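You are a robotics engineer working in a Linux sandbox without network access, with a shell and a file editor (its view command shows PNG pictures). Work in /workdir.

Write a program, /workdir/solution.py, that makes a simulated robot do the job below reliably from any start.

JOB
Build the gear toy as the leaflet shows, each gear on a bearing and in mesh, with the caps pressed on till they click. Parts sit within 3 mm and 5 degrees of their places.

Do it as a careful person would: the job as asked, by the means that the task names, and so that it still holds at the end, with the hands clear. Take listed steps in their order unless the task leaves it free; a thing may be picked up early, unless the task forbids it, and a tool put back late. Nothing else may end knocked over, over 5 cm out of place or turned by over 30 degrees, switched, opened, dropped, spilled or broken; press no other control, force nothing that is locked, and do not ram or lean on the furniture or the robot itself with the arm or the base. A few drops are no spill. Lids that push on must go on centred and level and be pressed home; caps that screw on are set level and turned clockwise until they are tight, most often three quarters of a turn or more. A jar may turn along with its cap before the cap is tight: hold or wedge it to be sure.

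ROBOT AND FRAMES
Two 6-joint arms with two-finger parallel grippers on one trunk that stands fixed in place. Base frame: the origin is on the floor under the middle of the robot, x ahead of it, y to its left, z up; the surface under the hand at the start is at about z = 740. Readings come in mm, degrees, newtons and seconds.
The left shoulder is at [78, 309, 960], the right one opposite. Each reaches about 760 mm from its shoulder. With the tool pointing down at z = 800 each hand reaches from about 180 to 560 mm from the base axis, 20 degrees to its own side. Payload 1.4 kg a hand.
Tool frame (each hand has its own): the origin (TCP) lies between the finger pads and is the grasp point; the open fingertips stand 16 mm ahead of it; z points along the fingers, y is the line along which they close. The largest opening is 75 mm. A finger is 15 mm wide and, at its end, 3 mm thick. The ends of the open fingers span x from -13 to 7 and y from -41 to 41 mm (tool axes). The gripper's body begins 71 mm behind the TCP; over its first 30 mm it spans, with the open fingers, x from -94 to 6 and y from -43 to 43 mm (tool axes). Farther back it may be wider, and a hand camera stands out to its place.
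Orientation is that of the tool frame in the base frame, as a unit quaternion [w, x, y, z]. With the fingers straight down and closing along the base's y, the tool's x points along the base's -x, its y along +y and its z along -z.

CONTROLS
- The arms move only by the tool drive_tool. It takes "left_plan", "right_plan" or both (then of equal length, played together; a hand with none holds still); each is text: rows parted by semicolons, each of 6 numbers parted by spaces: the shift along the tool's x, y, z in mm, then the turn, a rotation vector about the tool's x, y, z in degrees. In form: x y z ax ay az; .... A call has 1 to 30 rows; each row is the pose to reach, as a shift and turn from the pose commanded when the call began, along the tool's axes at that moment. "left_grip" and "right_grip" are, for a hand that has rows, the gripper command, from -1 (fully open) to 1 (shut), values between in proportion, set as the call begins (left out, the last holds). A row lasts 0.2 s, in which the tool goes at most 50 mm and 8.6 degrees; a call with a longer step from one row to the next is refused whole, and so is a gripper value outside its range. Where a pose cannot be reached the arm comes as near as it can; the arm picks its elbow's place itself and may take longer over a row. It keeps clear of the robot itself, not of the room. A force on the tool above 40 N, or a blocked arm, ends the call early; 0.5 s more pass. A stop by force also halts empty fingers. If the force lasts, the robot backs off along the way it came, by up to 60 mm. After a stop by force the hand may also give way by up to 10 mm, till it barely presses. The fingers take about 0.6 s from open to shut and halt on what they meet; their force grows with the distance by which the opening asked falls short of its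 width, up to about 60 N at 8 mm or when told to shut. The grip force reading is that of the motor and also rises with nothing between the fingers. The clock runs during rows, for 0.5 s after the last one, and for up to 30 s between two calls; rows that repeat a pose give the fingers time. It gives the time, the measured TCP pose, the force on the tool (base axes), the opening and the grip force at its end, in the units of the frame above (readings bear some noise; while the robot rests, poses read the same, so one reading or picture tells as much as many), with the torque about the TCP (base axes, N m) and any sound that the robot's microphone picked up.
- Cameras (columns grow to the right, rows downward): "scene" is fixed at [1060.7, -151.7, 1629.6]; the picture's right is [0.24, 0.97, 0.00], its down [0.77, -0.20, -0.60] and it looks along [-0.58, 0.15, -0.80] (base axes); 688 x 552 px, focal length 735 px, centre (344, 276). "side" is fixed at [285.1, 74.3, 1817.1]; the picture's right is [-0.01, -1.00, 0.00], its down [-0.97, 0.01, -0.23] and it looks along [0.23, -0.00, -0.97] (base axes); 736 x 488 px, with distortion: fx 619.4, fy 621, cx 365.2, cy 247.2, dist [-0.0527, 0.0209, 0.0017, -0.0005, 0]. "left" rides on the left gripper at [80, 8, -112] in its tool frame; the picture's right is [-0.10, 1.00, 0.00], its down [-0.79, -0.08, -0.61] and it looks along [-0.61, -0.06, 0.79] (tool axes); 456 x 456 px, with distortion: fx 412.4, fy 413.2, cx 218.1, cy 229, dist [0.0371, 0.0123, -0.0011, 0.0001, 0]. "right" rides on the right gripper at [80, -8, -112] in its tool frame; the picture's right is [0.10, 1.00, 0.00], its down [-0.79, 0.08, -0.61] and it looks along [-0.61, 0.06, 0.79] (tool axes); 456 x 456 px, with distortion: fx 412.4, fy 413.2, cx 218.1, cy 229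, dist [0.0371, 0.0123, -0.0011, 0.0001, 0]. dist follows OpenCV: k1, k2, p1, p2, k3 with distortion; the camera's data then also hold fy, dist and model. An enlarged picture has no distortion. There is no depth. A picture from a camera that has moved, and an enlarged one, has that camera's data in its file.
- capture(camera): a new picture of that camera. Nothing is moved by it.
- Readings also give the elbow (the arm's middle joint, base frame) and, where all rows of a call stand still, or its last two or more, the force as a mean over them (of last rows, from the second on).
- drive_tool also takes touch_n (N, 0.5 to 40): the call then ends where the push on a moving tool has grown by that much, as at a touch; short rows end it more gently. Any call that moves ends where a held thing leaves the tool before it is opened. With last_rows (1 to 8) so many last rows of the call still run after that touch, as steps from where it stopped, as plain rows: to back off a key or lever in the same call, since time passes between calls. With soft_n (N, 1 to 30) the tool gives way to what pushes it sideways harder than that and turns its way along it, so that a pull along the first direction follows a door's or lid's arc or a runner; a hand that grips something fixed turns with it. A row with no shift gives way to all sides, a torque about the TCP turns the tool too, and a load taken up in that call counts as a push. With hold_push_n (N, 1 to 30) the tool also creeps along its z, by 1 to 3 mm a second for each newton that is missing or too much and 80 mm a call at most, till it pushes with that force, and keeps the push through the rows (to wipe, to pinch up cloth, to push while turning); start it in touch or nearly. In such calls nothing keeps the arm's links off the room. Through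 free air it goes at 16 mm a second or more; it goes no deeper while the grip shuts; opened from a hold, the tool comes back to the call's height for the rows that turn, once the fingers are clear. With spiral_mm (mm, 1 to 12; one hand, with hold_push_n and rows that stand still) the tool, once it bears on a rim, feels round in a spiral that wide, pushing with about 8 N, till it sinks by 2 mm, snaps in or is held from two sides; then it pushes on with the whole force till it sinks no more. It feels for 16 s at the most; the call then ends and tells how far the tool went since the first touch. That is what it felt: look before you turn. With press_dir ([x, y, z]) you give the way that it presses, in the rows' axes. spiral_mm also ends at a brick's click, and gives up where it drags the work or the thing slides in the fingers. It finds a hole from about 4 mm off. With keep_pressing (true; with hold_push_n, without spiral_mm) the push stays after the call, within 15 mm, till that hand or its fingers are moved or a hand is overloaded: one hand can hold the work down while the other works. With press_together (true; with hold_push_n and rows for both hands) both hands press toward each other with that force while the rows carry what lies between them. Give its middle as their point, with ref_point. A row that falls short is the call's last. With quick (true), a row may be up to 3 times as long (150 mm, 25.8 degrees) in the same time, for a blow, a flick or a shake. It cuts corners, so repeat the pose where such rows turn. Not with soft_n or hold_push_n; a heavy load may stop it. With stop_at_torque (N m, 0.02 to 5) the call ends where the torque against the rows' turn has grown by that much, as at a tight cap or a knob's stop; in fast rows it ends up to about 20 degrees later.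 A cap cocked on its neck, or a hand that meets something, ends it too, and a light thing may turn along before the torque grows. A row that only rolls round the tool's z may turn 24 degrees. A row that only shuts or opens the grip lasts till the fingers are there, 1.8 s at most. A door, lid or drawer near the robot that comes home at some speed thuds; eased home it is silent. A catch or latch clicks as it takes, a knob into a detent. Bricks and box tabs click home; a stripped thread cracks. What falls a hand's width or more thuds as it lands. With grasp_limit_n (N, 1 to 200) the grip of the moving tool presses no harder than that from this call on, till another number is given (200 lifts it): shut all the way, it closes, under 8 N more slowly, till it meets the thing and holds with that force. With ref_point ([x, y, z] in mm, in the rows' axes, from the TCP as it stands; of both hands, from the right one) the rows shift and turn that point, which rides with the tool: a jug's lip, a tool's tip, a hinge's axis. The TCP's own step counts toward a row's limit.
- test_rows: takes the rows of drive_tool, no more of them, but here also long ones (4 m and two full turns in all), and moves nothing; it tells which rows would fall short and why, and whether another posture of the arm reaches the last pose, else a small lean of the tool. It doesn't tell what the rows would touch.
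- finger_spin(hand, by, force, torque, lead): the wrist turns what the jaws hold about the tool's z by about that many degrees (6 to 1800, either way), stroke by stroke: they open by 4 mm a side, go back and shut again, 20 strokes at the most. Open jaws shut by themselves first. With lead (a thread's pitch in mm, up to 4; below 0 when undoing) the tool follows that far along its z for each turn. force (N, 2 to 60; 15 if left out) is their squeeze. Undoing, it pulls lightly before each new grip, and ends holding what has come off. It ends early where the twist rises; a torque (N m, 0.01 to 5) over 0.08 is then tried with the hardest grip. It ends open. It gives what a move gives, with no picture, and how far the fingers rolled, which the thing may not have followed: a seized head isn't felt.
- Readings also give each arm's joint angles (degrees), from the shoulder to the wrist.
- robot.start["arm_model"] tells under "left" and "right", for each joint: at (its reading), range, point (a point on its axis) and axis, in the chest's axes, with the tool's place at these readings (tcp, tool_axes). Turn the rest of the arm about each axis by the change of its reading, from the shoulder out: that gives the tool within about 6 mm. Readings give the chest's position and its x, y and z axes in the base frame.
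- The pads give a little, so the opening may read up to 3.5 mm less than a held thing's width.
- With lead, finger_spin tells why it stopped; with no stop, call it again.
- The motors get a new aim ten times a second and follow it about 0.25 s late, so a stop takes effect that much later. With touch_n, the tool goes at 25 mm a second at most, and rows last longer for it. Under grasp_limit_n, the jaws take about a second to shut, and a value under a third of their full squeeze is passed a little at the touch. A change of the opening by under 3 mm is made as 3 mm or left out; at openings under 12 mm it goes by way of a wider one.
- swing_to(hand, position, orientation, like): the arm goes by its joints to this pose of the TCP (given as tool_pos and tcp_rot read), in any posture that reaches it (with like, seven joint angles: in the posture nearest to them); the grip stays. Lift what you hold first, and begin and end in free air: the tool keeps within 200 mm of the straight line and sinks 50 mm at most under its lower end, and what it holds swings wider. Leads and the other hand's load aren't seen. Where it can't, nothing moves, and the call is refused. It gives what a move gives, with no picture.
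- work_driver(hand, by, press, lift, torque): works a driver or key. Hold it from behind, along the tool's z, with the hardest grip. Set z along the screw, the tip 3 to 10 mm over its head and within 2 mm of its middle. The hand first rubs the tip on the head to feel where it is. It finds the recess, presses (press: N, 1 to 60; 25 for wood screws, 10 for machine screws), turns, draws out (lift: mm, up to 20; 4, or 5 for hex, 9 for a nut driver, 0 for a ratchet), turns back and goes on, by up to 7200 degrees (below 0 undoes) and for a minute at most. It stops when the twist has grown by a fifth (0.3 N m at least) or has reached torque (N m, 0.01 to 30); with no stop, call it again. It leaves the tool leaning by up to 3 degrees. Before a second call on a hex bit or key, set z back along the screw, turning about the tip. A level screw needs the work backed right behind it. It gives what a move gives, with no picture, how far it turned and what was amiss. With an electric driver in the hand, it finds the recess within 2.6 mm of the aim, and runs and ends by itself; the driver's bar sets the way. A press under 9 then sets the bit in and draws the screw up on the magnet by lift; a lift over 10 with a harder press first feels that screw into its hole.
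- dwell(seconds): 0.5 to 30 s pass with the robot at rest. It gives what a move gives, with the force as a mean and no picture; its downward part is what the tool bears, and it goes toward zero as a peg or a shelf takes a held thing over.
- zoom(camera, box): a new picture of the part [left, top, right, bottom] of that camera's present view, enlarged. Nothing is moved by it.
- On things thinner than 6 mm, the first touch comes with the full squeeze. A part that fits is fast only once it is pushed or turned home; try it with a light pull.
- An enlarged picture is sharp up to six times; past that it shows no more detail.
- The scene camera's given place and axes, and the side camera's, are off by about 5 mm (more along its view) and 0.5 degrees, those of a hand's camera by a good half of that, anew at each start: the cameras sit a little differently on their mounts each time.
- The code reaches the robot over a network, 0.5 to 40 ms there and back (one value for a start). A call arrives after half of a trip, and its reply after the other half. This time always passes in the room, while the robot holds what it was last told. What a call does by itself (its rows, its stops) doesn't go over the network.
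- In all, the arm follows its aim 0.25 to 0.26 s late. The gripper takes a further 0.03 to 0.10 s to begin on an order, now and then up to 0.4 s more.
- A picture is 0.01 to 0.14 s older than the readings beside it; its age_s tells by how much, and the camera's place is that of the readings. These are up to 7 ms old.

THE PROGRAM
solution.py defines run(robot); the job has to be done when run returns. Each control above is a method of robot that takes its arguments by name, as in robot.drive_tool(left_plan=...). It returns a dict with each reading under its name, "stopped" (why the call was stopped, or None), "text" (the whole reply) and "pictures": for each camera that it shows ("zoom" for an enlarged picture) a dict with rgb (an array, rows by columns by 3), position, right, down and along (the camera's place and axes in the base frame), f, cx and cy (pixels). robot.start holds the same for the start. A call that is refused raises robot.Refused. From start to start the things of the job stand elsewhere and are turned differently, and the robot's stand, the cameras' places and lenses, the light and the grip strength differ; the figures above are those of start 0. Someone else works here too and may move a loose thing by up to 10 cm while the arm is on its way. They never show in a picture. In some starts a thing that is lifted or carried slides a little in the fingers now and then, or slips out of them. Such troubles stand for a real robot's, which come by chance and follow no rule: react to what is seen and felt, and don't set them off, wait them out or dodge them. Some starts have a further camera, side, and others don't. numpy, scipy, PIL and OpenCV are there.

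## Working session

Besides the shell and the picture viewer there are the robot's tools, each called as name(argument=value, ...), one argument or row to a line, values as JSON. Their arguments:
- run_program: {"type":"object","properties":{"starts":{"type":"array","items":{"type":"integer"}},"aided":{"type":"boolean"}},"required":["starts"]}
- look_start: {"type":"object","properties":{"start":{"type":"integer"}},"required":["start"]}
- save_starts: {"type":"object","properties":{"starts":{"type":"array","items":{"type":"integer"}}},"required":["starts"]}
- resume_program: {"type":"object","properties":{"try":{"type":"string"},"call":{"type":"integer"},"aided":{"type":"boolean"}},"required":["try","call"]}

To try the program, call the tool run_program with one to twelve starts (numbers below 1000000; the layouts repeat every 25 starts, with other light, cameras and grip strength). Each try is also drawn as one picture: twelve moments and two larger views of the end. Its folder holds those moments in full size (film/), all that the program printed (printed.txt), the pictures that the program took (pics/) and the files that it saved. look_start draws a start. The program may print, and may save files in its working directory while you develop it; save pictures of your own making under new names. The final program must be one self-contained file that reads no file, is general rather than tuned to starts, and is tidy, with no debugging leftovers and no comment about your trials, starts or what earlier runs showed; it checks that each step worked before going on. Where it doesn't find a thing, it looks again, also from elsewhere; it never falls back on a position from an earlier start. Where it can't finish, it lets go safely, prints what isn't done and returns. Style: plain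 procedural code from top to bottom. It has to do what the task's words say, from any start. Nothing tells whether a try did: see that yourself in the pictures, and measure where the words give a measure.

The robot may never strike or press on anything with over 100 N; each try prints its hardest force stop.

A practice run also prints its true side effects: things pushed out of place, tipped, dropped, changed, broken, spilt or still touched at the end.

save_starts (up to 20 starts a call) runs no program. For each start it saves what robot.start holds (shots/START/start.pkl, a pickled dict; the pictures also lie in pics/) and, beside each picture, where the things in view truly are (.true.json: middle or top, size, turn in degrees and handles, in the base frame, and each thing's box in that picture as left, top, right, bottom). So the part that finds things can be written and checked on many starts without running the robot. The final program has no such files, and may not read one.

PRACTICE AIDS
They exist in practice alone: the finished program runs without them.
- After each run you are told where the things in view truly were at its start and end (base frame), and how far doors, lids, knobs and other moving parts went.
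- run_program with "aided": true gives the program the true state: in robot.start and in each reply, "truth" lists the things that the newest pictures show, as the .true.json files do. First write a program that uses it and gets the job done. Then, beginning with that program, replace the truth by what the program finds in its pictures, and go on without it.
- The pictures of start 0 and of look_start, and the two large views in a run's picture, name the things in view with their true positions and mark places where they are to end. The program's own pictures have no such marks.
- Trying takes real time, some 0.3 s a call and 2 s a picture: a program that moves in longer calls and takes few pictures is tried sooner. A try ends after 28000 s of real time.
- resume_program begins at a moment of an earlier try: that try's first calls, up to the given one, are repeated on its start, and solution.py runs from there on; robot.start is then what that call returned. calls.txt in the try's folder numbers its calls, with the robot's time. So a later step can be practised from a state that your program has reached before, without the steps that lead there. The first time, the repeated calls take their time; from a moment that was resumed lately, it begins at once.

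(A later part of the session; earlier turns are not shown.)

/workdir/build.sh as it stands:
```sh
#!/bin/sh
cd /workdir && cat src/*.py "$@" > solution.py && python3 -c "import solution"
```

```bash
cd /workdir && cat src/j_*.py src/k_*.py src/l_*.py
```

```text
# ---------------------------------------------------------------- putting parts on the axles

PUSH_LIMIT = 33.0
STIFFNESS, FLEX = 2.1, 0.16


def seat_of(cell, name, axle):
    """Where a part belongs, in the frame of the base. A gear is turned so that it meshes with the one before."""
    kind, spin = KINDS[name], 0.0
    bottom = COLLAR_TOP + {"spacer": 0, "bearing": STEP * axle, "gear": STEP * axle + 2, "cap": STEP * axle + 28.5}[kind["sort"]]
    if kind["sort"] == "gear" and axle:
        before = next(part for part in cell["fitted"] if part["name"] == COLOURS[axle - 1] + " gear")
        line = heading(AXLES[axle] - AXLES[axle - 1])
        spin = line + 180 + WHEEL_PITCH / 2 - wrap(heading(before["seat"][:3, 0]) - line, PINION_PITCH) * WHEEL_PITCH / PINION_PITCH
    return pose((*AXLES[axle, :2], bottom + kind["height"] / 2), euler("Z", spin))


def see_toy(cell, views, reach, others=()):
    """Fits the base, with all that is on it, in the pictures."""
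    shape, sigma = toy_shape(cell["fitted"]), (4, 4, 3, 1, 1, 2)
    T = search(views[0], shape, [cell["base"]], reach, sigma, others, 2)[0]
    T, score, _ = refine(views, shape, T, T, sigma, others, (7, 5, 3, 2.5, 2))
    if score < 0.4:
        raise Trouble("the base is not where it was")
    cell["base"] = T


def holding_at(cell, arm, seat, rise):
    """The tool pose, turned as little as can be, that holds the part so many mm above its seat."""
    part, target = arm["held"], cell["base"] @ shifted(seat, rise * UP)
    R = held_pose(arm)[:3, :3]
    R = turn_between(R[:, 2], target[:3, 2] * np.sign(R[2, 2])) @ R
    if part["sort"] == "gear":
        R = R @ euler("Z", wrap(heading(R.T @ target[:3, 0]), WHEEL_PITCH))
    return pose(target[:3, 3], R) @ inv(part["G"])


def sight(cell, arm, seat, reach=6):
    """Looks at the held part and the toy together. Returns where the part's lower end is, from its seat's."""
    see_toy(cell, [picture(arm), see_held(arm)], reach, held_blockers(arm))
    T = inv(cell["base"]) @ held_pose(arm)
    if 12 < lean(T) < 168:
        raise Trouble("the %s has tilted in the hand" % arm["held"]["name"])
    return T[:3, 3] - seat[:3, 3] + (UP - T[:3, 2] * np.sign(T[2, 2])) * arm["held"]["height"] / 2


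def line_up(cell, arm, seat, rise):
    """Brings the held part to so many mm straight above the seat, from above."""
    for within in (1.2, 1.2, 1.4, 1.7, 2.0):
        move(arm, holding_at(cell, arm, seat, rise + 6), 50, 3.0)
        target = holding_at(cell, arm, seat, rise)
        move(arm, target, 40, 2.0)
        if norm(sight(cell, arm, seat)[:2]) < within:
            return
        arm["trim"] = arm["trim"] + 0.5 * (target - arm["tool"])[:3, 3]


def start_on_axle(cell, arm, axle, seat):
    """Lowers the held part till the axle's tip is in its bore. Returns its height above the seat.

    The camera judges worst along its line of sight, so after a miss the part is tried nearer and farther."""
    part = arm["held"]
    to_tip = AXLES[axle, 2] - (seat[2, 3] - part["height"] / 2) - 5 * (part["sort"] == "gear")
    away = unit((inv(cell["base"]) @ arm["tool"] @ arm["mount"])[:3, 2] * (1, 1, 0))
    for farther in (0, 0, -1.4, 1.4, -2.8, 2.8):
        aim = shifted(seat, farther * away)
        line_up(cell, arm, aim, to_tip + 3)
        arm["idle_force"], base = arm["force"], cell["base"]
        drive(arm, [aim_for(arm, holding_at(cell, arm, aim, to_tip - 7))], 20)
        miss = sight(cell, arm, seat)
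        cell["base"] = base
        if norm(miss[:2]) < 4.5 and miss[2] < to_tip - (1.5 if part["sort"] == "bearing" else 4):
            return miss[2]
    raise Trouble("the %s does not go onto its axle" % part["name"])


def press(cell, arm, seat, rise):
    """Pushes the held part down its axle in steps, giving way sideways, and takes the load off again.

    Spacers and gears slide, and a gear is twisted where teeth meet. A bearing takes a firm push, a cap one that makes it
    click. Returns how far above the seat the part is felt to be."""
    sort, twists = arm["held"]["sort"], [-5, 10, -10, 5]

    def height():
        return arm["tool"][2, 3] + FLEX * max(arm["force"][2] - arm["idle_force"][2], 0)

    seated = height() - rise
    for _ in range(30):
        push, rise = arm["force"] - arm["idle_force"], height() - seated
        home = arm["clicked"] if sort == "cap" else rise < 2 and push[2] > 26 if sort == "bearing" else rise < 0.5 or (rise < 3 and push[2] > 5)
        if home or norm(arm["force"]) > PUSH_LIMIT:
            break
        if sort == "gear" and push[2] > 6 and twists:
            pivot = pose(held_pose(arm)[:3, 3])
            drive(arm, [pivot @ pose(R=euler("Z", twists.pop())) @ inv(pivot) @ arm["aim"]], 20)
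            continue
        step = min({"cap": 4, "bearing": 9}.get(sort, min(rise + 1.5, 8)), (PUSH_LIMIT + 4 - norm(arm["force"])) / STIFFNESS)
        if drive(arm, [shifted(arm["aim"], 0.4 * (push[2] > 10) * push * (1, 1, 0) - step * UP)], 25)["stopped"]:
            break
    rise = height() - seated
    if arm["force"][2] - arm["idle_force"][2] > 4:
        drive(arm, [shifted(as_read(arm, holding_at(cell, arm, seat, rise - 1)), arm["trim"])], 30)
    return rise


def find_on_axle(cell, arm, part, seat, rise):
    """Looks for the part on its axle, between the seat and where it was let go. Returns its pose in the base's frame."""
    for _ in range(3):
        middle = cell["base"] @ shifted(seat, max(rise, 0) / 2 * UP)
        views = [picture(arm), close_up(arm, part, middle, 14 + max(rise, 0) / 2)]
        try:
            see_toy(cell, views, 10, [(dict(solids=part["bulk"]), middle, 1.5 + max(rise, 0) / 2)])
        except Trouble:
            find_toy(cell, arm)
            continue
        others, sigma = toy_blockers(cell, 0.0), (0.4, 0.4, 3, 1, 1, 5)
        spins = np.arange(4) * WHEEL_PITCH / 4 if part["sort"] == "gear" else [0]
        guesses = [cell["base"] @ seat @ pose((0, 0, z), euler("Z", spin)) for z in np.arange(0, max(rise, 0) + 8, 2.5) for spin in spins]
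        T, score, _ = max((refine(views[1:], part["shape"], T, T, sigma, others) for T in guesses), key=lambda fit: fit[1])
        if part["sort"] == "gear":
            T, score, _ = turn_gear(views[1], part, T, sigma, others)
        found, eye = (apply(inv(cell["base"]), P) - seat[:3, 3] for P in (T[:3, 3], views[1]["T"][:3, 3]))
        found -= eye * (found[:2] @ eye[:2]) / (eye[:2] @ eye[:2])
        if score > 0.35 and likeness(views[1], part, T, others) > 0.4 and norm(found[:2]) < 2:
            return pose(seat[:3, 3] + found[2] * UP, euler("Z", heading((inv(cell["base"]) @ T)[:3, 0])))
        move(arm, shifted(arm["tool"], 15 * UP), 70)
    raise Trouble("the %s is not on its axle" % part["name"])


def thread(cell, arm, axle, seat):
    """Brings the held part over the axle, puts it on its seat and sees that it sits; if not, takes it again and presses on."""
    part = arm["held"]
    T, cost = best_setting(cell, height_maps(cell), arm, part, part["G"], part["width"], seat)
    if cost == np.inf:
        return set_down(cell, arm, upright_ways(part))
    over_toy = cell["base"][2, 3] + AXLES[-1, 2] + 20 - (T @ part["G"])[2, 3] + part["height"] / 2
    travel(cell, arm, shifted(T, over_toy * UP - T[:3, 2] * (90, 90, 0)))
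    sight(cell, arm, seat, 14)
    move(arm, holding_at(cell, arm, seat, over_toy), 80)
    arm["clicked"] = False
    rise = start_on_axle(cell, arm, axle, seat)
    for retries in (3, 2, 1, 0):
        rise = press(cell, arm, seat, rise)
        grasp = inv(cell["base"]) @ holding_at(cell, arm, seat, 0)
        let_go(arm, part["width"] + 9, 24)
        found = find_on_axle(cell, arm, part, seat, rise)
        rise = found[2, 3] - seat[2, 3]
        home = rise < 1.6 and (arm["clicked"] or part["sort"] != "cap")
        if home or not retries:
            break
        grasp = cell["base"] @ grasp
        grasp = shifted(grasp, (rise + lift_off_plate(cell, grasp)) * UP)
        try:
            travel_down(arm, grasp)
        except Trouble:
            break
        arm["idle_force"] = arm["force"]
        if not shut_on(arm, part, cell["base"] @ found, part["grip"]):
            let_go(arm, part["width"] + 9, 24)
            break
    cell["fitted"].append(dict(part, seat=pose(seat[:3, 3], found[:3, :3]), home=home))


def travel_down(arm, T):
    move(arm, shifted(T, 20 * UP), 60, 3.0)
    move(arm, T, 40, 2.0)


# ---------------------------------------------------------------- finding the base again and drawing it nearer

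def levelled(cell, T):
    return pose(np.r_[T[:2, 3], cell["table"] + MAT_THICKNESS], euler("Z", heading(T[:3, 0])))


def find_toy(cell, arm):
    """Looks from above for the base, which may have been shifted or turned."""
    start, shape = cell["base"], toy_shape(cell["fitted"])
    guesses = start @ pose(R=euler("Z", np.arange(-40, 41, 5)))
    for back, aside in ((130, 40), (190, 90), (80, 120), (150, -20)):
        poses = pose((max(start[0, 3] - back, 260), start[1, 3] + arm["side"] * aside, cell["table"] + 240), facing(0, np.arange(5, 50, 5)))
        travel(cell, arm, poses[np.argmax(reach_margin(arm, poses) > 6)])
        view = picture(arm)
        fits = [fit_base_from_afar(view, near, reach, shape, held_blockers(arm)) for near, reach in (([start], 12), (guesses, 120))]
        T, score, _ = max(fits, key=lambda fit: fit[1])
        if score > 0.45 and lean(T) < 10:
            cell["base"] = levelled(cell, T)
            return
    raise Trouble("the base is not to be seen")


def base_place(cell):
    """The handiest pose well inside the mat to which the base can be drawn without touching anything, if that is worth it."""
    start = cell["base"]
    places = start[:3, 3] + [(-back, aside, 0) for back in range(0, 200, 10) for aside in range(-140, 141, 10) if abs(aside) <= 0.7 * back]
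    cost = np.max([norm((places - arm["foot"])[:, :2], axis=1) for arm in cell["arms"].values()], 0) + 0.5 * places[:, 0]
    rim = np.concatenate([np.linspace(p, q, 20) for p, q in zip(PLATE, np.roll(PLATE, 1, 0))])
    rim = np.c_[rim, np.full(len(rim), 1.0)]
    maps = height_maps(cell, toy=False)[2:]
    for P in places[np.argsort(cost)[:np.sum(cost < cost[0] - 25)]]:
        way = pose(np.linspace(start[:3, 3], P, 12)[2:], start[:3, :3])
        if clearance(maps, way, rim).min() > -5 and floor_at(cell, apply(way[-1], rim + 14 * np.sign(rim))).min() > cell["table"]:
            return way[-1]
    return start


def slide_base(cell, shift):
    """Takes the base by two neighbouring axles and slides it along the mat. The pair is chosen so that it swings square, if at all."""
    maps, loose, best = height_maps(cell), height_maps(cell, toy=False), (np.inf,)
    tips, span = apply(cell["base"], AXLES), norm((AXLES[1] - AXLES[0])[:2]) + 8
    askew = wrap(heading(cell["base"][:3, 0]) - heading(cell["mat"][:3, 1]), 180)
    for first in range(4):
        lever = np.cross(tips[first:first + 2].mean(0) - cell["base"][:3, 3], shift)[2]
        extra = ((askew + lever / 200) ** 2 + (lever / 200) ** 2) / 50
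        R = np.concatenate([facing(heading(tips[first + 1] - tips[first]) + way, np.arange(0, 60, 2.5)) for way in (-90, 90)])
        for arm in cell["arms"].values():
            for depth in (40, 30, 20):
                poses = pose(tips[first:first + 2].mean(0) - depth * UP - R @ PAD, R)
                cost = rate(arm, maps, poses, span + 18) + rate(arm, loose, shifted(poses, shift), span + 18) + extra - depth / 10
                best = min(best, (cost.min(), arm, poses[cost.argmin()], depth), key=lambda plan: plan[0])
    if best[0] == np.inf:
        return
    _, arm, grasp, depth = best
    take_over(cell, arm)
    grasp = inv(cell["base"]) @ grasp
    T = cell["base"] @ grasp
    travel(cell, arm, shifted(T, (depth + 55) * UP - T[:3, 2] * (150, 150, 0)), span + 18)
    see_toy(cell, [picture(arm)], 15)
    move(arm, shifted(cell["base"] @ grasp, (depth + 55) * UP), 80)
    move(arm, shifted(cell["base"] @ grasp, (depth + 20) * UP), 50, 2.0)
    move(arm, cell["base"] @ grasp, 50, 2.0)
    set_fingers(arm, 0, grasp_limit_n=40)
    start = arm["read"]
    for share in np.linspace(0, 1, 2 + int(norm(shift) / 15))[1:]:
        miss = offset(shifted(start, share * shift), arm["read"]) * (1, 1, 0, 0, 0, 1)
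        if abs(arm["width"] - span) > 4 or drive(arm, [nudged(arm["aim"], miss)], 40)["stopped"]:
            break
    cell["base"] = shifted(cell["base"], (arm["read"] - start)[:3, 3] * (1, 1, 0))
    drive(arm, [arm["read"]], 40)
    let_go(arm, span + 18, depth + 40)
    find_toy(cell, arm)


def draw_base(cell):
    """Slides the base to where both arms work on it with ease, in short legs, since it swings as it goes."""
    for _ in range(5):
        shift = (base_place(cell) - cell["base"])[:3, 3]
        if shift.any():
            slide_base(cell, shift / np.ceil(norm(shift) / 55))
    return True


# ---------------------------------------------------------------- the job

STEPS = ([(colour + " spacer", axle) for axle, colour in enumerate(COLOURS) if axle] + [("bearing", axle) for axle in range(5)]
         + [(colour + " gear", axle) for axle, colour in enumerate(COLOURS)] + [("cap", axle) for axle in range(5)])


def recover(cell):
    """After a mishap: lifts the hand, finds the base, sets down what is still held and looks for what was lost."""
    arm = max(cell["arms"].values(), key=lambda arm: norm((arm["tool"] - parking(cell, arm))[:3, 3]))
    rest(arm)
    arm["trim"], P = np.zeros(3), arm["tool"][:3, 3]
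    arm["mishaps"] = arm["mishaps"][-3:] + [arm["tool"]]
    if arm["held"] and arm["width"] < arm["held"]["width"] - 4:
        arm["held"] = None
    if not arm["held"]:
        set_fingers(arm, max(arm["width"], 20))
    drive(arm, [shifted(arm["read"], np.clip(cell["table"] + 200 - P[2], 0, 50) * UP)], 60)
    find_toy(cell, arm)
    if arm["held"]:
        set_down(cell, arm, upright_ways(arm["held"]))
    survey(cell, P)


def persist(cell, step, tries):
    """Repeats a step till it reports success, putting things right after each mishap."""
    trouble = None
    for _ in range(tries):
        try:
            if trouble and "mat" in cell:
                recover(cell)
            trouble = None
            if step():
                return
        except Trouble as mishap:
            trouble = mishap
            print("Trying again:", trouble)
    raise trouble or Trouble("the tries are used up")


def advance(cell, name, axle):
    """Makes the next move with a part of this name. True once it is on its axle."""
    cell["base"] = levelled(cell, cell["base"])
    if name not in [part["name"] for part in cell["loose"]]:
        survey(cell)
    parts = [part for part in cell["loose"] if part["name"] == name]
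    if not parts:
        cell["phantoms"] = []
        raise Trouble("no %s is to be found" % name)
    parts.sort(key=lambda part: (part["merit"] < SURE, attitude(part["T"]), norm(part["T"][:3, 3] - cell["base"][:3, 3])))
    seat, count = seat_of(cell, name, axle), len(cell["fitted"])
    plan = choose_move(cell, parts, seat)
    if not plan:
        forget(cell, parts[0])
        survey(cell, parts[0]["T"][:3, 3])
        raise Trouble("the %s is out of reach" % name)
    part, arm, grasp, width, goal = plan
    if pick(cell, arm, part, grasp, width):
        if goal is seat:
            thread(cell, arm, axle, seat)
        else:
            set_down(cell, arm, goal)
    return len(cell["fitted"]) > count


def clear_hands(cell):
    for arm in cell["arms"].values():
        if arm["held"]:
            set_down(cell, arm, upright_ways(arm["held"]))
        travel(cell, arm, parking(cell, arm), 75.0)
    return True


def run(robot):
    cell = dict(arms={hand: set_up_arm(robot, hand) for hand in HANDS}, table=740.0, loose=[], fitted=[], phantoms=[], pegs=None)
    try:
        persist(cell, lambda: find_ground(cell) or True, 3)
        persist(cell, lambda: survey(cell) or True, 3)
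        cell["pegs"] = [part["T"][:3, 3] for part in cell["loose"] if part["sort"] == "bearing"]
        persist(cell, lambda: draw_base(cell), 4)
        for name, axle in STEPS:
            persist(cell, lambda: advance(cell, name, axle), 14)
    except Trouble as trouble:
        print("Stopped:", trouble)
    try:
        if "mat" in cell:
            persist(cell, lambda: clear_hands(cell), 3)
    except Trouble as trouble:
        print("The hands are not clear:", trouble)
    done = [part["home"] for part in cell["fitted"]] + [False] * len(STEPS)
    undone = ["%s on axle %d" % (name, axle + 1) for (name, axle), home in zip(STEPS, done) if not home]
    print("Not done: " + ", ".join(undone) if undone else "The gear toy is built.")
```

```bash
cd /workdir && cat devlib.py full.py x_drag.py; cat lg.sh
```

```text
# development helpers, exec'd after the sources
import builtins,os,pickle,time,sys,traceback,copy
np.set_printoptions(precision=1,suppress=True,linewidth=190)
def draw(view,shape,T,others=(),im=None,col=(255,0,255),k=1.0):
    if im is None: im=cv2.resize(view['rgb'],None,fx=k,fy=k,interpolation=cv2.INTER_CUBIC)
    e=visible_edges(view,shape,T,others)
    for u in project(view,apply(T,e[:,:3])): cv2.circle(im,tuple(np.round((u+.5)*k-.5).astype(int).tolist()),1 if k>1.3 else 0,col,-1)
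    return im
def slim(view): return {k:v for k,v in view.items() if k not in('fields','coarse','blockers')}
def fat(view): return dict(view,fields={},blockers=[(hand_shape(view['width']),view['tool'],0.5)])
LOG=[None];CALLS=[0];SIMT=[0.];T0=time.time();NPIC=[0];LAST=[None]
def log(*a):
    if LOG[0] is None: LOG[0]=open('log.txt','w')
    builtins.print(f'[{CALLS[0]} {SIMT[0]:.0f}s p{NPIC[0]}]',*[round(float(x),2) if isinstance(x,(float,np.floating)) else x for x in a],file=LOG[0],flush=True)
class Spy:
    def __init__(s,r): s.r=r;s.start=r.start;s.Refused=r.Refused
    def __getattr__(s,n):
        f=getattr(s.r,n)
        def g(**k):
            CALLS[0]+=1;r=f(**k);SIMT[0]=r.get('t',SIMT[0]);NPIC[0]+=n=='zoom'
            if r.get('stopped'): log('STOPPED',r['stopped'])
            extra=[l for l in r['text'].split('\n') if any(w in l.lower() for w in ('sound','heard','click','thud','short','slip'))]
            if extra: log('TEXT',extra)
            LAST[0]=r
            return r
        return g
def bare(cell):
    c=dict(cell);c['arms']={h:{k:v for k,v in a.items() if k!='robot'} for h,a in cell['arms'].items()};return c
def checkpoint(cell,name):
    pickle.dump((bare(cell),CALLS[0]),open(f'cp_{name}.pkl','wb'));log('CHECKPOINT',name,f'real {time.time()-T0:.0f}')
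def restore(robot,path):
    cell,CALLS[0]=pickle.load(open(path,'rb'))
    cell.setdefault('phantoms',[])
    for a in cell['arms'].values(): a['robot']=robot;a.setdefault('mishaps',[]);a.setdefault('shots',3);a['trim']=a['trim'][:3]*0
    for l in ('loose','fitted'):
        for p in cell[l]: p.update(KINDS[p['name']]);p.setdefault('moves',0);p.setdefault('looks',0)
    return cell
def wrap_fn(name,after):
    f=globals()[name]
    def g(*a,**k):
        t=time.process_time();r=f(*a,**k);after(r,time.process_time()-t,*a,**k);return r
    globals()[name]=g
def tool_txt(T): return f'{T[:3,3]} yaw {heading(np.cross(T[:3,1],UP)):.0f} pitch {np.degrees(np.arctan2(T[:3,2]@unit(np.cross(T[:3,1],UP)),-T[2,2])):.0f}'
def part_txt(p): return f"{p['name']} {p['T'][:3,3]} lean {lean(p['T']):.0f} m {p['merit']:.2f}"
def hooks():
    os.makedirs('v',exist_ok=True)
    def keep(r,t,arm,*a):
        r['n']=NPIC[0];pickle.dump(dict(slim(r),hand=arm['hand'],mount=arm['mount'],rgb=cv2.imencode('.jpg',r['rgb'],[1,97])[1]),open(f'v/{NPIC[0]}.pkl','wb'))
    wrap_fn('picture',keep)
    wrap_fn('identify',lambda r,t,cell,view,P,names:log(' identify',P,names,'->',part_txt(r),f'cpu {t:.1f}'))
    wrap_fn('survey',lambda r,t,cell,*a:log('SURVEY missing',missing(cell),*['\n    '+part_txt(p) for p in cell['loose']]))
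    wrap_fn('choose_move',lambda r,t,cell,parts,seat:log('PLAN',part_txt(r[0]),r[1]['hand'],tool_txt(r[2]),'goal',r[4] if isinstance(r[4],tuple) else 'seat',f'cpu {t:.1f}') if r else checkpoint(cell,'reach'))
    wrap_fn('pick',lambda r,t,cell,arm,part,*a:log(' picked',r,part_txt(part),'w',arm['width'],'G',part.get('G',np.eye(4))[:3,3]))
    def rec(kind,cell,arm,part,T,seat): RECS.append(dict(kind=kind,n=(NPIC[0]-1,NPIC[0]),base=cell['base'],T=T,name=part['name'],seat=seat,fitted=[(p['name'],p['seat']) for p in cell['fitted']]));pickle.dump(RECS,open('recs.pkl','wb'))
    SC={}
    wrap_fn('refine',lambda r,t,views,shape,*a,**k:SC.__setitem__('toy' if 'hulls' in shape else 'part',max(r[1],0 if 'hulls' in shape else SC.get('part',0))))
    def sc(): s='sc %.2f %.2f'%(SC.get('toy',0),SC.get('part',0));SC.clear();return s
    def sighted(r,t,cell,arm,seat,*a):
        log('  sight',r,'tilt %.0f'%min(lean(inv(cell['base'])@held_pose(arm)),180-lean(inv(cell['base'])@held_pose(arm))),'F',arm['force'],'G',arm['held']['G'][:3,3],sc());rec('sight',cell,arm,arm['held'],held_pose(arm),seat)
    wrap_fn('sight',sighted)
    wrap_fn('fit_loose',lambda r,t,cell,view,kind,*a:'T' in kind and log('  look',r[0],'from plan',r[1][:3,3]-kind['T'][:3,3],'lean %.0f'%lean(r[1]),sc()[:0]))
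    def recfit(r,t,cell,view,kind,P,others):
        FITS.append(dict(n=view['n'],name=kind['name'],look='T' in kind,P=P,merit=r[0],T=r[1],cell=small(cell)));pickle.dump(FITS[-1],open('fits.pkl','ab'))
    wrap_fn('fit_loose',recfit)
    wrap_fn('base_place',lambda r,t,cell:os.path.exists('cp_0.pkl') or checkpoint(cell,'0'))
    def seated(r,t,cell,arm,part,seat,rise):
        log(' SEAT',part['name'],'rise',r[2,3]-seat[2,3],'felt',rise,'spin %.1f'%wrap(heading(r[:3,0])-heading(seat[:3,0]),WHEEL_PITCH),sc(),'base',cell['base'][:3,3],'%.0f'%heading(cell['base'][:3,0]));rec('seat',cell,arm,part,cell['base']@r,seat)
    wrap_fn('find_on_axle',seated)
    f=press
    def pressing(cell,arm,seat,rise):
        TRACE[:]=[arm];r=f(cell,arm,seat,rise);log('  press',rise,'->',r,'Fz',*TRACE[1:],'end',arm['force']);TRACE[:]=[];return r
    globals()['press']=pressing
    wrap_fn('drive',lambda r,t,arm,*a,**k:TRACE and TRACE.append(int(arm['force'][2])))
    wrap_fn('slide_base',lambda r,t,cell,shift:log('SLID',shift))
    wrap_fn('find_toy',lambda r,t,cell,arm:log('TOY',cell['base'][:3,3],heading(cell['base'][:3,0]),sc()))
    wrap_fn('base_place',lambda r,t,cell:log('BASE',cell['base'][:3,3],heading(cell['base'][:3,0]),'goal',r[:3,3],'mat',cell['mat'][:3,3]))
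    wrap_fn('find_ground',lambda r,t,cell:log('CAL',*[a['error'] for a in cell['arms'].values()],cell['table'],'res',np.sort([norm(offset(base_seen(a,s),cell['base'])[:3]) for a in cell['arms'].values() for s in a['sightings']])[::-1][:5],[len(a['sightings']) for a in cell['arms'].values()]))
    wrap_fn('thread',lambda r,t,cell,*a:checkpoint(cell,str(len(cell['fitted']))))
    g=Trouble.__init__
    def made(s,*a): g(s,*a);log('TROUBLE',*a,'at',' > '.join(f.name for f in traceback.extract_stack()[:-1] if f.name not in('g','<lambda>','persist','run','<module>','pressing','planning','_run_module_as_main','_run_code','made'))[-70:])
    Trouble.__init__=made
RECS=[];TRACE=[];FITS=[]
def small(cell):
    return dict({k:cell[k] for k in('base','mat','table','pegs')},**{l:[{k:p[k] for k in('name','T','seat','merit') if k in p} for p in cell[l]] for l in('loose','fitted')})
def load_fits(run):
    f=open(f'/workdir/runs/{run}/fits.pkl','rb');out=[]
    try:
        while 1: out.append(pickle.load(f))
    except EOFError: pass
    for r in out:
        for l in('loose','fitted'):
            for p in r['cell'][l]: p.update(KINDS[p['name']])
    return out
def load_view(run,n):
    v=pickle.load(open(f'/workdir/runs/{run}/v/{n}.pkl','rb'));v['rgb']=cv2.imdecode(v['rgb'],1);return fat(v)

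def trace():
    e=sys.exc_info();return 'EXC '+repr(e[1])+' at '+' > '.join(f'{f.name}:{f.lineno}' for f in traceback.extract_tb(e[2]) if f.name!='g')
real_run=run
def run(robot):
    robot=Spy(robot);hooks();said=[]
    globals()['print']=lambda *a:(said.append(' '.join(map(str,a))),log('PRINT',*a))
    try: real_run(robot)
    except Exception: log(trace());said.append(trace())
    log('END real %.0f'%(time.time()-T0));del globals()['print'];print(len(said)-1,said[-1][:200])
def run(robot):
    robot=Spy(robot);hooks();cell=restore(robot,'/workdir/runs/033_start9/cp_0.pkl')
    wrap_fn('drive',lambda r,t,arm,*a,**k:log(tool_txt(arm['tool']),'aim-read',offset(arm['aim'],arm['read']),'F',arm['force'],'T',np.array(r[arm['hand']+'_torque'])*10,'w',arm['width'],r[arm['hand']+'_finger_force']))
    try: draw_base(cell)
    except Exception: log(trace())
#!/bin/sh
# lg.sh RUN [pattern-to-drop]
grep -v '^    [a-z]* *[a-z]* \[' /workdir/runs/$1/log.txt | grep -Ev "${2:-held True}" | sed 's/ cpu [0-9.]*//; s/  */ /g; s/\[ /[/g' | cut -c1-${3:-150}
```

```bash
cd /workdir && ./build.sh devlib.py full.py && echo built && ls runs | tail -5
```

```text
built
038_start20
038_start21
038_start22
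038_start23
038_start24
```

run_program(
  starts=[117,116,113,101,109,103],
)

```text
start 117: the program ran to its end; ended at 1182 s after 1065 calls; force stops 0; side effects: none; picture: runs/039_start117/film.png
truly, at the start (base frame, mm): gear toy base middle [545.0, 192.0, 798.0], turned -86.0 degrees; skate bearing middle [550.0, -160.0, 760.0], turned -90.0 degrees; double gear middle [660.0, -79.0, 762.0], turned 77.0 degrees; axle spacer middle [633.0, -20.0, 754.0], turned 2.0 degrees; skate bearing middle [538.0, -205.0, 760.0], turned -90.0 degrees; double gear middle [426.0, 200.0, 762.0], turned -59.0 degrees; axle spacer middle [590.0, -173.0, 760.0], turned -46.0 degrees; skate bearing middle [550.0, -250.0, 760.0], turned -90.0 degrees; double gear middle [685.0, 271.0, 762.0], turned -140.0 degrees; axle spacer middle [503.0, -365.0, 765.0], turned -42.0 degrees; skate bearing middle [538.0, -295.0, 760.0], turned -90.0 degrees; double gear middle [571.0, 377.0, 760.0], turned 63.0 degrees; axle spacer middle [676.0, -294.0, 771.0], turned -144.0 degrees; skate bearing middle [550.0, -340.0, 760.0], turned -90.0 degrees; crank gear middle [415.0, 383.0, 765.0], turned -85.0 degrees; axle cap middle [404.0, -182.0, 756.0], turned -50.0 degrees
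truly, at the end (base frame, mm): gear toy base middle [538.0, 194.0, 798.0], turned -83.0 degrees; skate bearing middle [519.0, 263.0, 771.0], turned -8.0 degrees; double gear middle [519.0, 263.0, 782.0], turned 130.0 degrees; axle spacer middle [544.0, 231.0, 772.0], turned 3.0 degrees; skate bearing middle [544.0, 231.0, 781.0], turned 35.0 degrees; double gear middle [544.0, 231.0, 792.0], turned -45.0 degrees; axle spacer middle [528.0, 193.0, 778.0], turned 107.0 degrees; skate bearing middle [528.0, 193.0, 792.0], turned -18.0 degrees; double gear middle [528.0, 193.0, 803.0], turned -53.0 degrees; axle spacer middle [553.0, 160.0, 783.0], turned 69.0 degrees; skate bearing middle [553.0, 160.0, 803.0], turned 7.0 degrees; double gear middle [553.0, 160.0, 814.0], turned 53.0 degrees; axle spacer middle [537.0, 122.0, 789.0], turned -84.0 degrees; skate bearing middle [537.0, 122.0, 814.0], turned 16.0 degrees; crank gear middle [538.0, 122.0, 831.0], turned -180.0 degrees; axle cap middle [544.0, 231.0, 813.0], turned -6.0 degrees
1 The gear toy is built.

start 116: the program ran to its end; ended at 878 s after 866 calls; force stops 0; side effects: none; picture: runs/039_start116/film.png
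truly, at the start (base frame, mm): gear toy base middle [540.0, -100.0, 798.0], turned -90.0 degrees; skate bearing middle [550.0, -260.0, 760.0], turned -90.0 degrees; double gear middle [638.0, -104.0, 762.0], turned 161.0 degrees; axle spacer middle [673.0, -208.0, 754.0], turned 93.0 degrees; skate bearing middle [538.0, -305.0, 760.0], turned -90.0 degrees; double gear middle [421.0, 66.0, 762.0], turned 27.0 degrees; axle spacer middle [680.0, -311.0, 760.0], turned -150.0 degrees; skate bearing middle [550.0, -350.0, 760.0], turned -90.0 degrees; double gear middle [504.0, 252.0, 762.0], turned 167.0 degrees; axle spacer middle [505.0, -345.0, 765.0], turned -149.0 degrees; skate bearing middle [538.0, -395.0, 760.0], turned -90.0 degrees; double gear middle [598.0, 234.0, 762.0], turned -99.0 degrees; axle spacer middle [659.0, -364.0, 771.0], turned -129.0 degrees; skate bearing middle [550.0, -440.0, 760.0], turned -90.0 degrees; crank gear middle [366.0, 223.0, 764.0], turned -125.0 degrees; axle cap middle [380.0, -275.0, 747.0], turned -47.0 degrees
truly, at the end (base frame, mm): gear toy base middle [474.0, -83.0, 798.0], turned -91.0 degrees; skate bearing middle [466.0, -12.0, 771.0], turned -63.0 degrees; double gear middle [466.0, -12.0, 782.0], turned 139.0 degrees; axle spacer middle [485.0, -48.0, 772.0], turned 179.0 degrees; skate bearing middle [485.0, -48.0, 781.0], turned -61.0 degrees; double gear middle [486.0, -47.0, 792.0], turned 37.0 degrees; axle spacer middle [464.0, -83.0, 778.0], turned -68.0 degrees; skate bearing middle [464.0, -83.0, 792.0], turned -47.0 degrees; double gear middle [464.0, -83.0, 803.0], turned 125.0 degrees; axle spacer middle [483.0, -119.0, 783.0], turned -66.0 degrees; skate bearing middle [484.0, -119.0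, 803.0], turned -61.0 degrees; double gear middle [484.0, -119.0, 814.0], turned 108.0 degrees; axle spacer middle [462.0, -154.0, 789.0], turned -131.0 degrees; skate bearing middle [462.0, -154.0, 814.0], turned -54.0 degrees; crank gear middle [462.0, -153.0, 831.0], turned -152.0 degrees; axle cap middle [485.0, -48.0, 813.0], turned -19.0 degrees
0 The gear toy is built.

start 113: the program ran to its end; ended at 1021 s after 983 calls; force stops 0; side effects: none; picture: runs/039_start113/film.png
truly, at the start (base frame, mm): gear toy base middle [532.0, 110.0, 798.0], turned -90.0 degrees; skate bearing middle [542.0, -50.0, 760.0], turned -90.0 degrees; double gear middle [645.0, 238.0, 762.0], turned 149.0 degrees; axle spacer middle [644.0, -103.0, 754.0], turned -147.0 degrees; skate bearing middle [530.0, -95.0, 760.0], turned -90.0 degrees; double gear middle [386.0, 307.0, 762.0], turned -32.0 degrees; axle spacer middle [675.0, -14.0, 760.0], turned 40.0 degrees; skate bearing middle [542.0, -140.0, 760.0], turned -90.0 degrees; double gear middle [532.0, 350.0, 762.0], turned -16.0 degrees; axle spacer middle [600.0, -202.0, 765.0], turned -157.0 degrees; skate bearing middle [530.0, -185.0, 760.0], turned -90.0 degrees; double gear middle [580.0, 453.0, 762.0], turned -69.0 degrees; axle spacer middle [499.0, -284.0, 748.0], turned 0.0 degrees; skate bearing middle [542.0, -230.0, 760.0], turned -90.0 degrees; crank gear middle [408.0, 462.0, 768.0], turned -126.0 degrees; axle cap middle [416.0, -75.0, 756.0], turned -126.0 degrees
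truly, at the end (base frame, mm): gear toy base middle [452.0, 117.0, 798.0], turned -85.0 degrees; skate bearing middle [436.0, 187.0, 770.0], turned -54.0 degrees; double gear middle [436.0, 187.0, 781.0], turned 128.0 degrees; axle spacer middle [459.0, 153.0, 772.0], turned -52.0 degrees; skate bearing middle [459.0, 153.0, 781.0], turned -22.0 degrees; double gear middle [459.0, 153.0, 792.0], turned -15.0 degrees; axle spacer middle [442.0, 116.0, 778.0], turned -5.0 degrees; skate bearing middle [442.0, 116.0, 792.0], turned -65.0 degrees; double gear middle [442.0, 116.0, 803.0], turned -70.0 degrees; axle spacer middle [465.0, 82.0, 783.0], turned -42.0 degrees; skate bearing middle [465.0, 82.0, 803.0], turned -63.0 degrees; double gear middle [465.0, 82.0, 814.0], turned -139.0 degrees; axle spacer middle [448.0, 45.0, 789.0], turned 86.0 degrees; skate bearing middle [448.0, 45.0, 814.0], turned -62.0 degrees; crank gear middle [448.0, 45.0, 831.0], turned 150.0 degrees; axle cap middle [459.0, 153.0, 813.0], turned -98.0 degrees
0 The gear toy is built.

start 101: the program ran to its end; ended at 936 s after 894 calls; force stops 0; side effects: none; picture: runs/039_start101/film.png
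truly, at the start (base frame, mm): gear toy base middle [542.0, 99.0, 798.0], turned -90.0 degrees; skate bearing middle [552.0, -61.0, 760.0], turned -90.0 degrees; double gear middle [650.0, 240.0, 762.0], turned 13.0 degrees; axle spacer middle [662.0, 97.0, 754.0], turned -70.0 degrees; skate bearing middle [540.0, -106.0, 760.0], turned -90.0 degrees; double gear middle [489.0, 282.0, 762.0], turned 120.0 degrees; axle spacer middle [629.0, -30.0, 760.0], turned -124.0 degrees; skate bearing middle [552.0, -151.0, 760.0], turned -90.0 degrees; double gear middle [529.0, 455.0, 762.0], turned -91.0 degrees; axle spacer middle [642.0, -289.0, 748.0], turned -9.0 degrees; skate bearing middle [541.0, -196.0, 760.0], turned -90.0 degrees; double gear middle [670.0, 441.0, 762.0], turned -116.0 degrees; axle spacer middle [497.0, -140.0, 771.0], turned 126.0 degrees; skate bearing middle [553.0, -241.0, 760.0], turned -90.0 degrees; crank gear middle [397.0, 407.0, 768.0], turned -157.0 degrees; axle cap middle [349.0, -49.0, 749.0], turned 50.0 degrees
truly, at the end (base frame, mm): gear toy base middle [472.0, 59.0, 798.0], turned -82.0 degrees; skate bearing middle [453.0, 128.0, 771.0], turned -30.0 degrees; double gear middle [453.0, 128.0, 782.0], turned 16.0 degrees; axle spacer middle [477.0, 96.0, 772.0], turned -121.0 degrees; skate bearing middle [478.0, 96.0, 781.0], turned -60.0 degrees; double gear middle [478.0, 96.0, 792.0], turned 122.0 degrees; axle spacer middle [462.0, 58.0, 778.0], turned -108.0 degrees; skate bearing middle [462.0, 58.0, 792.0], turned -60.0 degrees; double gear middle [462.0, 57.0, 803.0], turned -178.0 degrees; axle spacer middle [488.0, 26.0, 783.0], turned 145.0 degrees; skate bearing middle [488.0, 26.0, 803.0], turned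 -68.0 degrees; double gear middle [488.0, 25.0, 814.0], turned 178.0 degrees; axle spacer middle [472.0, -12.0, 789.0], turned 135.0 degrees; skate bearing middle [472.0, -12.0, 814.0], turned -64.0 degrees; crank gear middle [472.0, -13.0, 831.0], turned 140.0 degrees; axle cap middle [472.0, -13.0, 846.0], turned 96.0 degrees
0 The gear toy is built.

start 109: the program ran to its end; ended at 972 s after 964 calls; force stops 0; side effects: none; picture: runs/039_start109/film.png
truly, at the start (base frame, mm): gear toy base middle [540.0, 50.0, 798.0], turned -90.0 degrees; skate bearing middle [550.0, -110.0, 760.0], turned -90.0 degrees; double gear middle [640.0, 134.0, 762.0], turned -100.0 degrees; axle spacer middle [685.0, -163.0, 754.0], turned 49.0 degrees; skate bearing middle [538.0, -155.0, 760.0], turned -90.0 degrees; double gear middle [367.0, 241.0, 758.0], turned -113.0 degrees; axle spacer middle [620.0, 37.0, 760.0], turned 126.0 degrees; skate bearing middle [550.0, -200.0, 760.0], turned -90.0 degrees; double gear middle [540.0, 290.0, 762.0], turned -16.0 degrees; axle spacer middle [637.0, -245.0, 765.0], turned 9.0 degrees; skate bearing middle [538.0, -245.0, 760.0], turned -90.0 degrees; double gear middle [595.0, 407.0, 762.0], turned -31.0 degrees; axle spacer middle [488.0, -94.0, 771.0], turned 176.0 degrees; skate bearing middle [550.0, -290.0, 760.0], turned -90.0 degrees; crank gear middle [435.0, 437.0, 765.0], turned -117.0 degrees; axle cap middle [353.0, -83.0, 747.0], turned 45.0 degrees
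truly, at the end (base frame, mm): gear toy base middle [470.0, 57.0, 798.0], turned -80.0 degrees; skate bearing middle [447.0, 125.0, 771.0], turned -58.0 degrees; double gear middle [447.0, 125.0, 782.0], turned -96.0 degrees; axle spacer middle [474.0, 94.0, 772.0], turned 140.0 degrees; skate bearing middle [473.0, 94.0, 782.0], turned -69.0 degrees; double gear middle [473.0, 93.0, 793.0], turned -135.0 degrees; axle spacer middle [459.0, 55.0, 778.0], turned 160.0 degrees; skate bearing middle [460.0, 55.0, 792.0], turned -95.0 degrees; double gear middle [460.0, 55.0, 803.0], turned -57.0 degrees; axle spacer middle [486.0, 24.0, 783.0], turned 78.0 degrees; skate bearing middle [486.0, 24.0, 804.0], turned -86.0 degrees; double gear middle [486.0, 24.0, 815.0], turned -71.0 degrees; axle spacer middle [472.0, -15.0, 789.0], turned -174.0 degrees; skate bearing middle [472.0, -15.0, 814.0], turned -58.0 degrees; crank gear middle [472.0, -15.0, 831.0], turned 143.0 degrees; axle cap middle [472.0, -15.0, 846.0], turned -57.0 degrees
0 The gear toy is built.

start 103: the program ran to its end; ended at 799 s after 825 calls; force stops 0; side effects: none; picture: runs/039_start103/film.png
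truly, at the start (base frame, mm): gear toy base middle [540.0, 50.0, 798.0], turned -90.0 degrees; skate bearing middle [550.0, -110.0, 760.0], turned -90.0 degrees; double gear middle [615.0, 230.0, 762.0], turned -90.0 degrees; axle spacer middle [613.0, 129.0, 754.0], turned -115.0 degrees; skate bearing middle [538.0, -155.0, 760.0], turned -90.0 degrees; double gear middle [333.0, 233.0, 753.0], turned -54.0 degrees; axle spacer middle [624.0, -129.0, 760.0], turned -156.0 degrees; skate bearing middle [550.0, -200.0, 760.0], turned -90.0 degrees; double gear middle [520.0, 303.0, 762.0], turned -51.0 degrees; axle spacer middle [493.0, -223.0, 765.0], turned -25.0 degrees; skate bearing middle [538.0, -245.0, 760.0], turned -90.0 degrees; double gear middle [641.0, 349.0, 762.0], turned -46.0 degrees; axle spacer middle [592.0, -234.0, 771.0], turned -49.0 degrees; skate bearing middle [550.0, -290.0, 760.0], turned -90.0 degrees; crank gear middle [398.0, 349.0, 768.0], turned 10.0 degrees; axle cap middle [340.0, -131.0, 747.0], turned 152.0 degrees
truly, at the end (base frame, mm): gear toy base middle [462.0, 9.0, 798.0], turned -86.0 degrees; skate bearing middle [447.0, 79.0, 770.0], turned -72.0 degrees; double gear middle [448.0, 79.0, 781.0], turned -136.0 degrees; axle spacer middle [470.0, 45.0, 772.0], turned -143.0 degrees; skate bearing middle [470.0, 45.0, 781.0], turned -64.0 degrees; double gear middle [470.0, 45.0, 792.0], turned -95.0 degrees; axle spacer middle [452.0, 8.0, 778.0], turned 155.0 degrees; skate bearing middle [452.0, 8.0, 793.0], turned -88.0 degrees; double gear middle [452.0, 8.0, 804.0], turned -151.0 degrees; axle spacer middle [475.0, -26.0, 783.0], turned -9.0 degrees; skate bearing middle [475.0, -26.0, 803.0], turned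 -65.0 degrees; double gear middle [475.0, -26.0, 814.0], turned -71.0 degrees; axle spacer middle [456.0, -62.0, 789.0], turned -31.0 degrees; skate bearing middle [456.0, -62.0, 814.0], turned -64.0 degrees; crank gear middle [457.0, -63.0, 831.0], turned -47.0 degrees; axle cap middle [470.0, 45.0, 813.0], turned 178.0 degrees
1 The gear toy is built.
```

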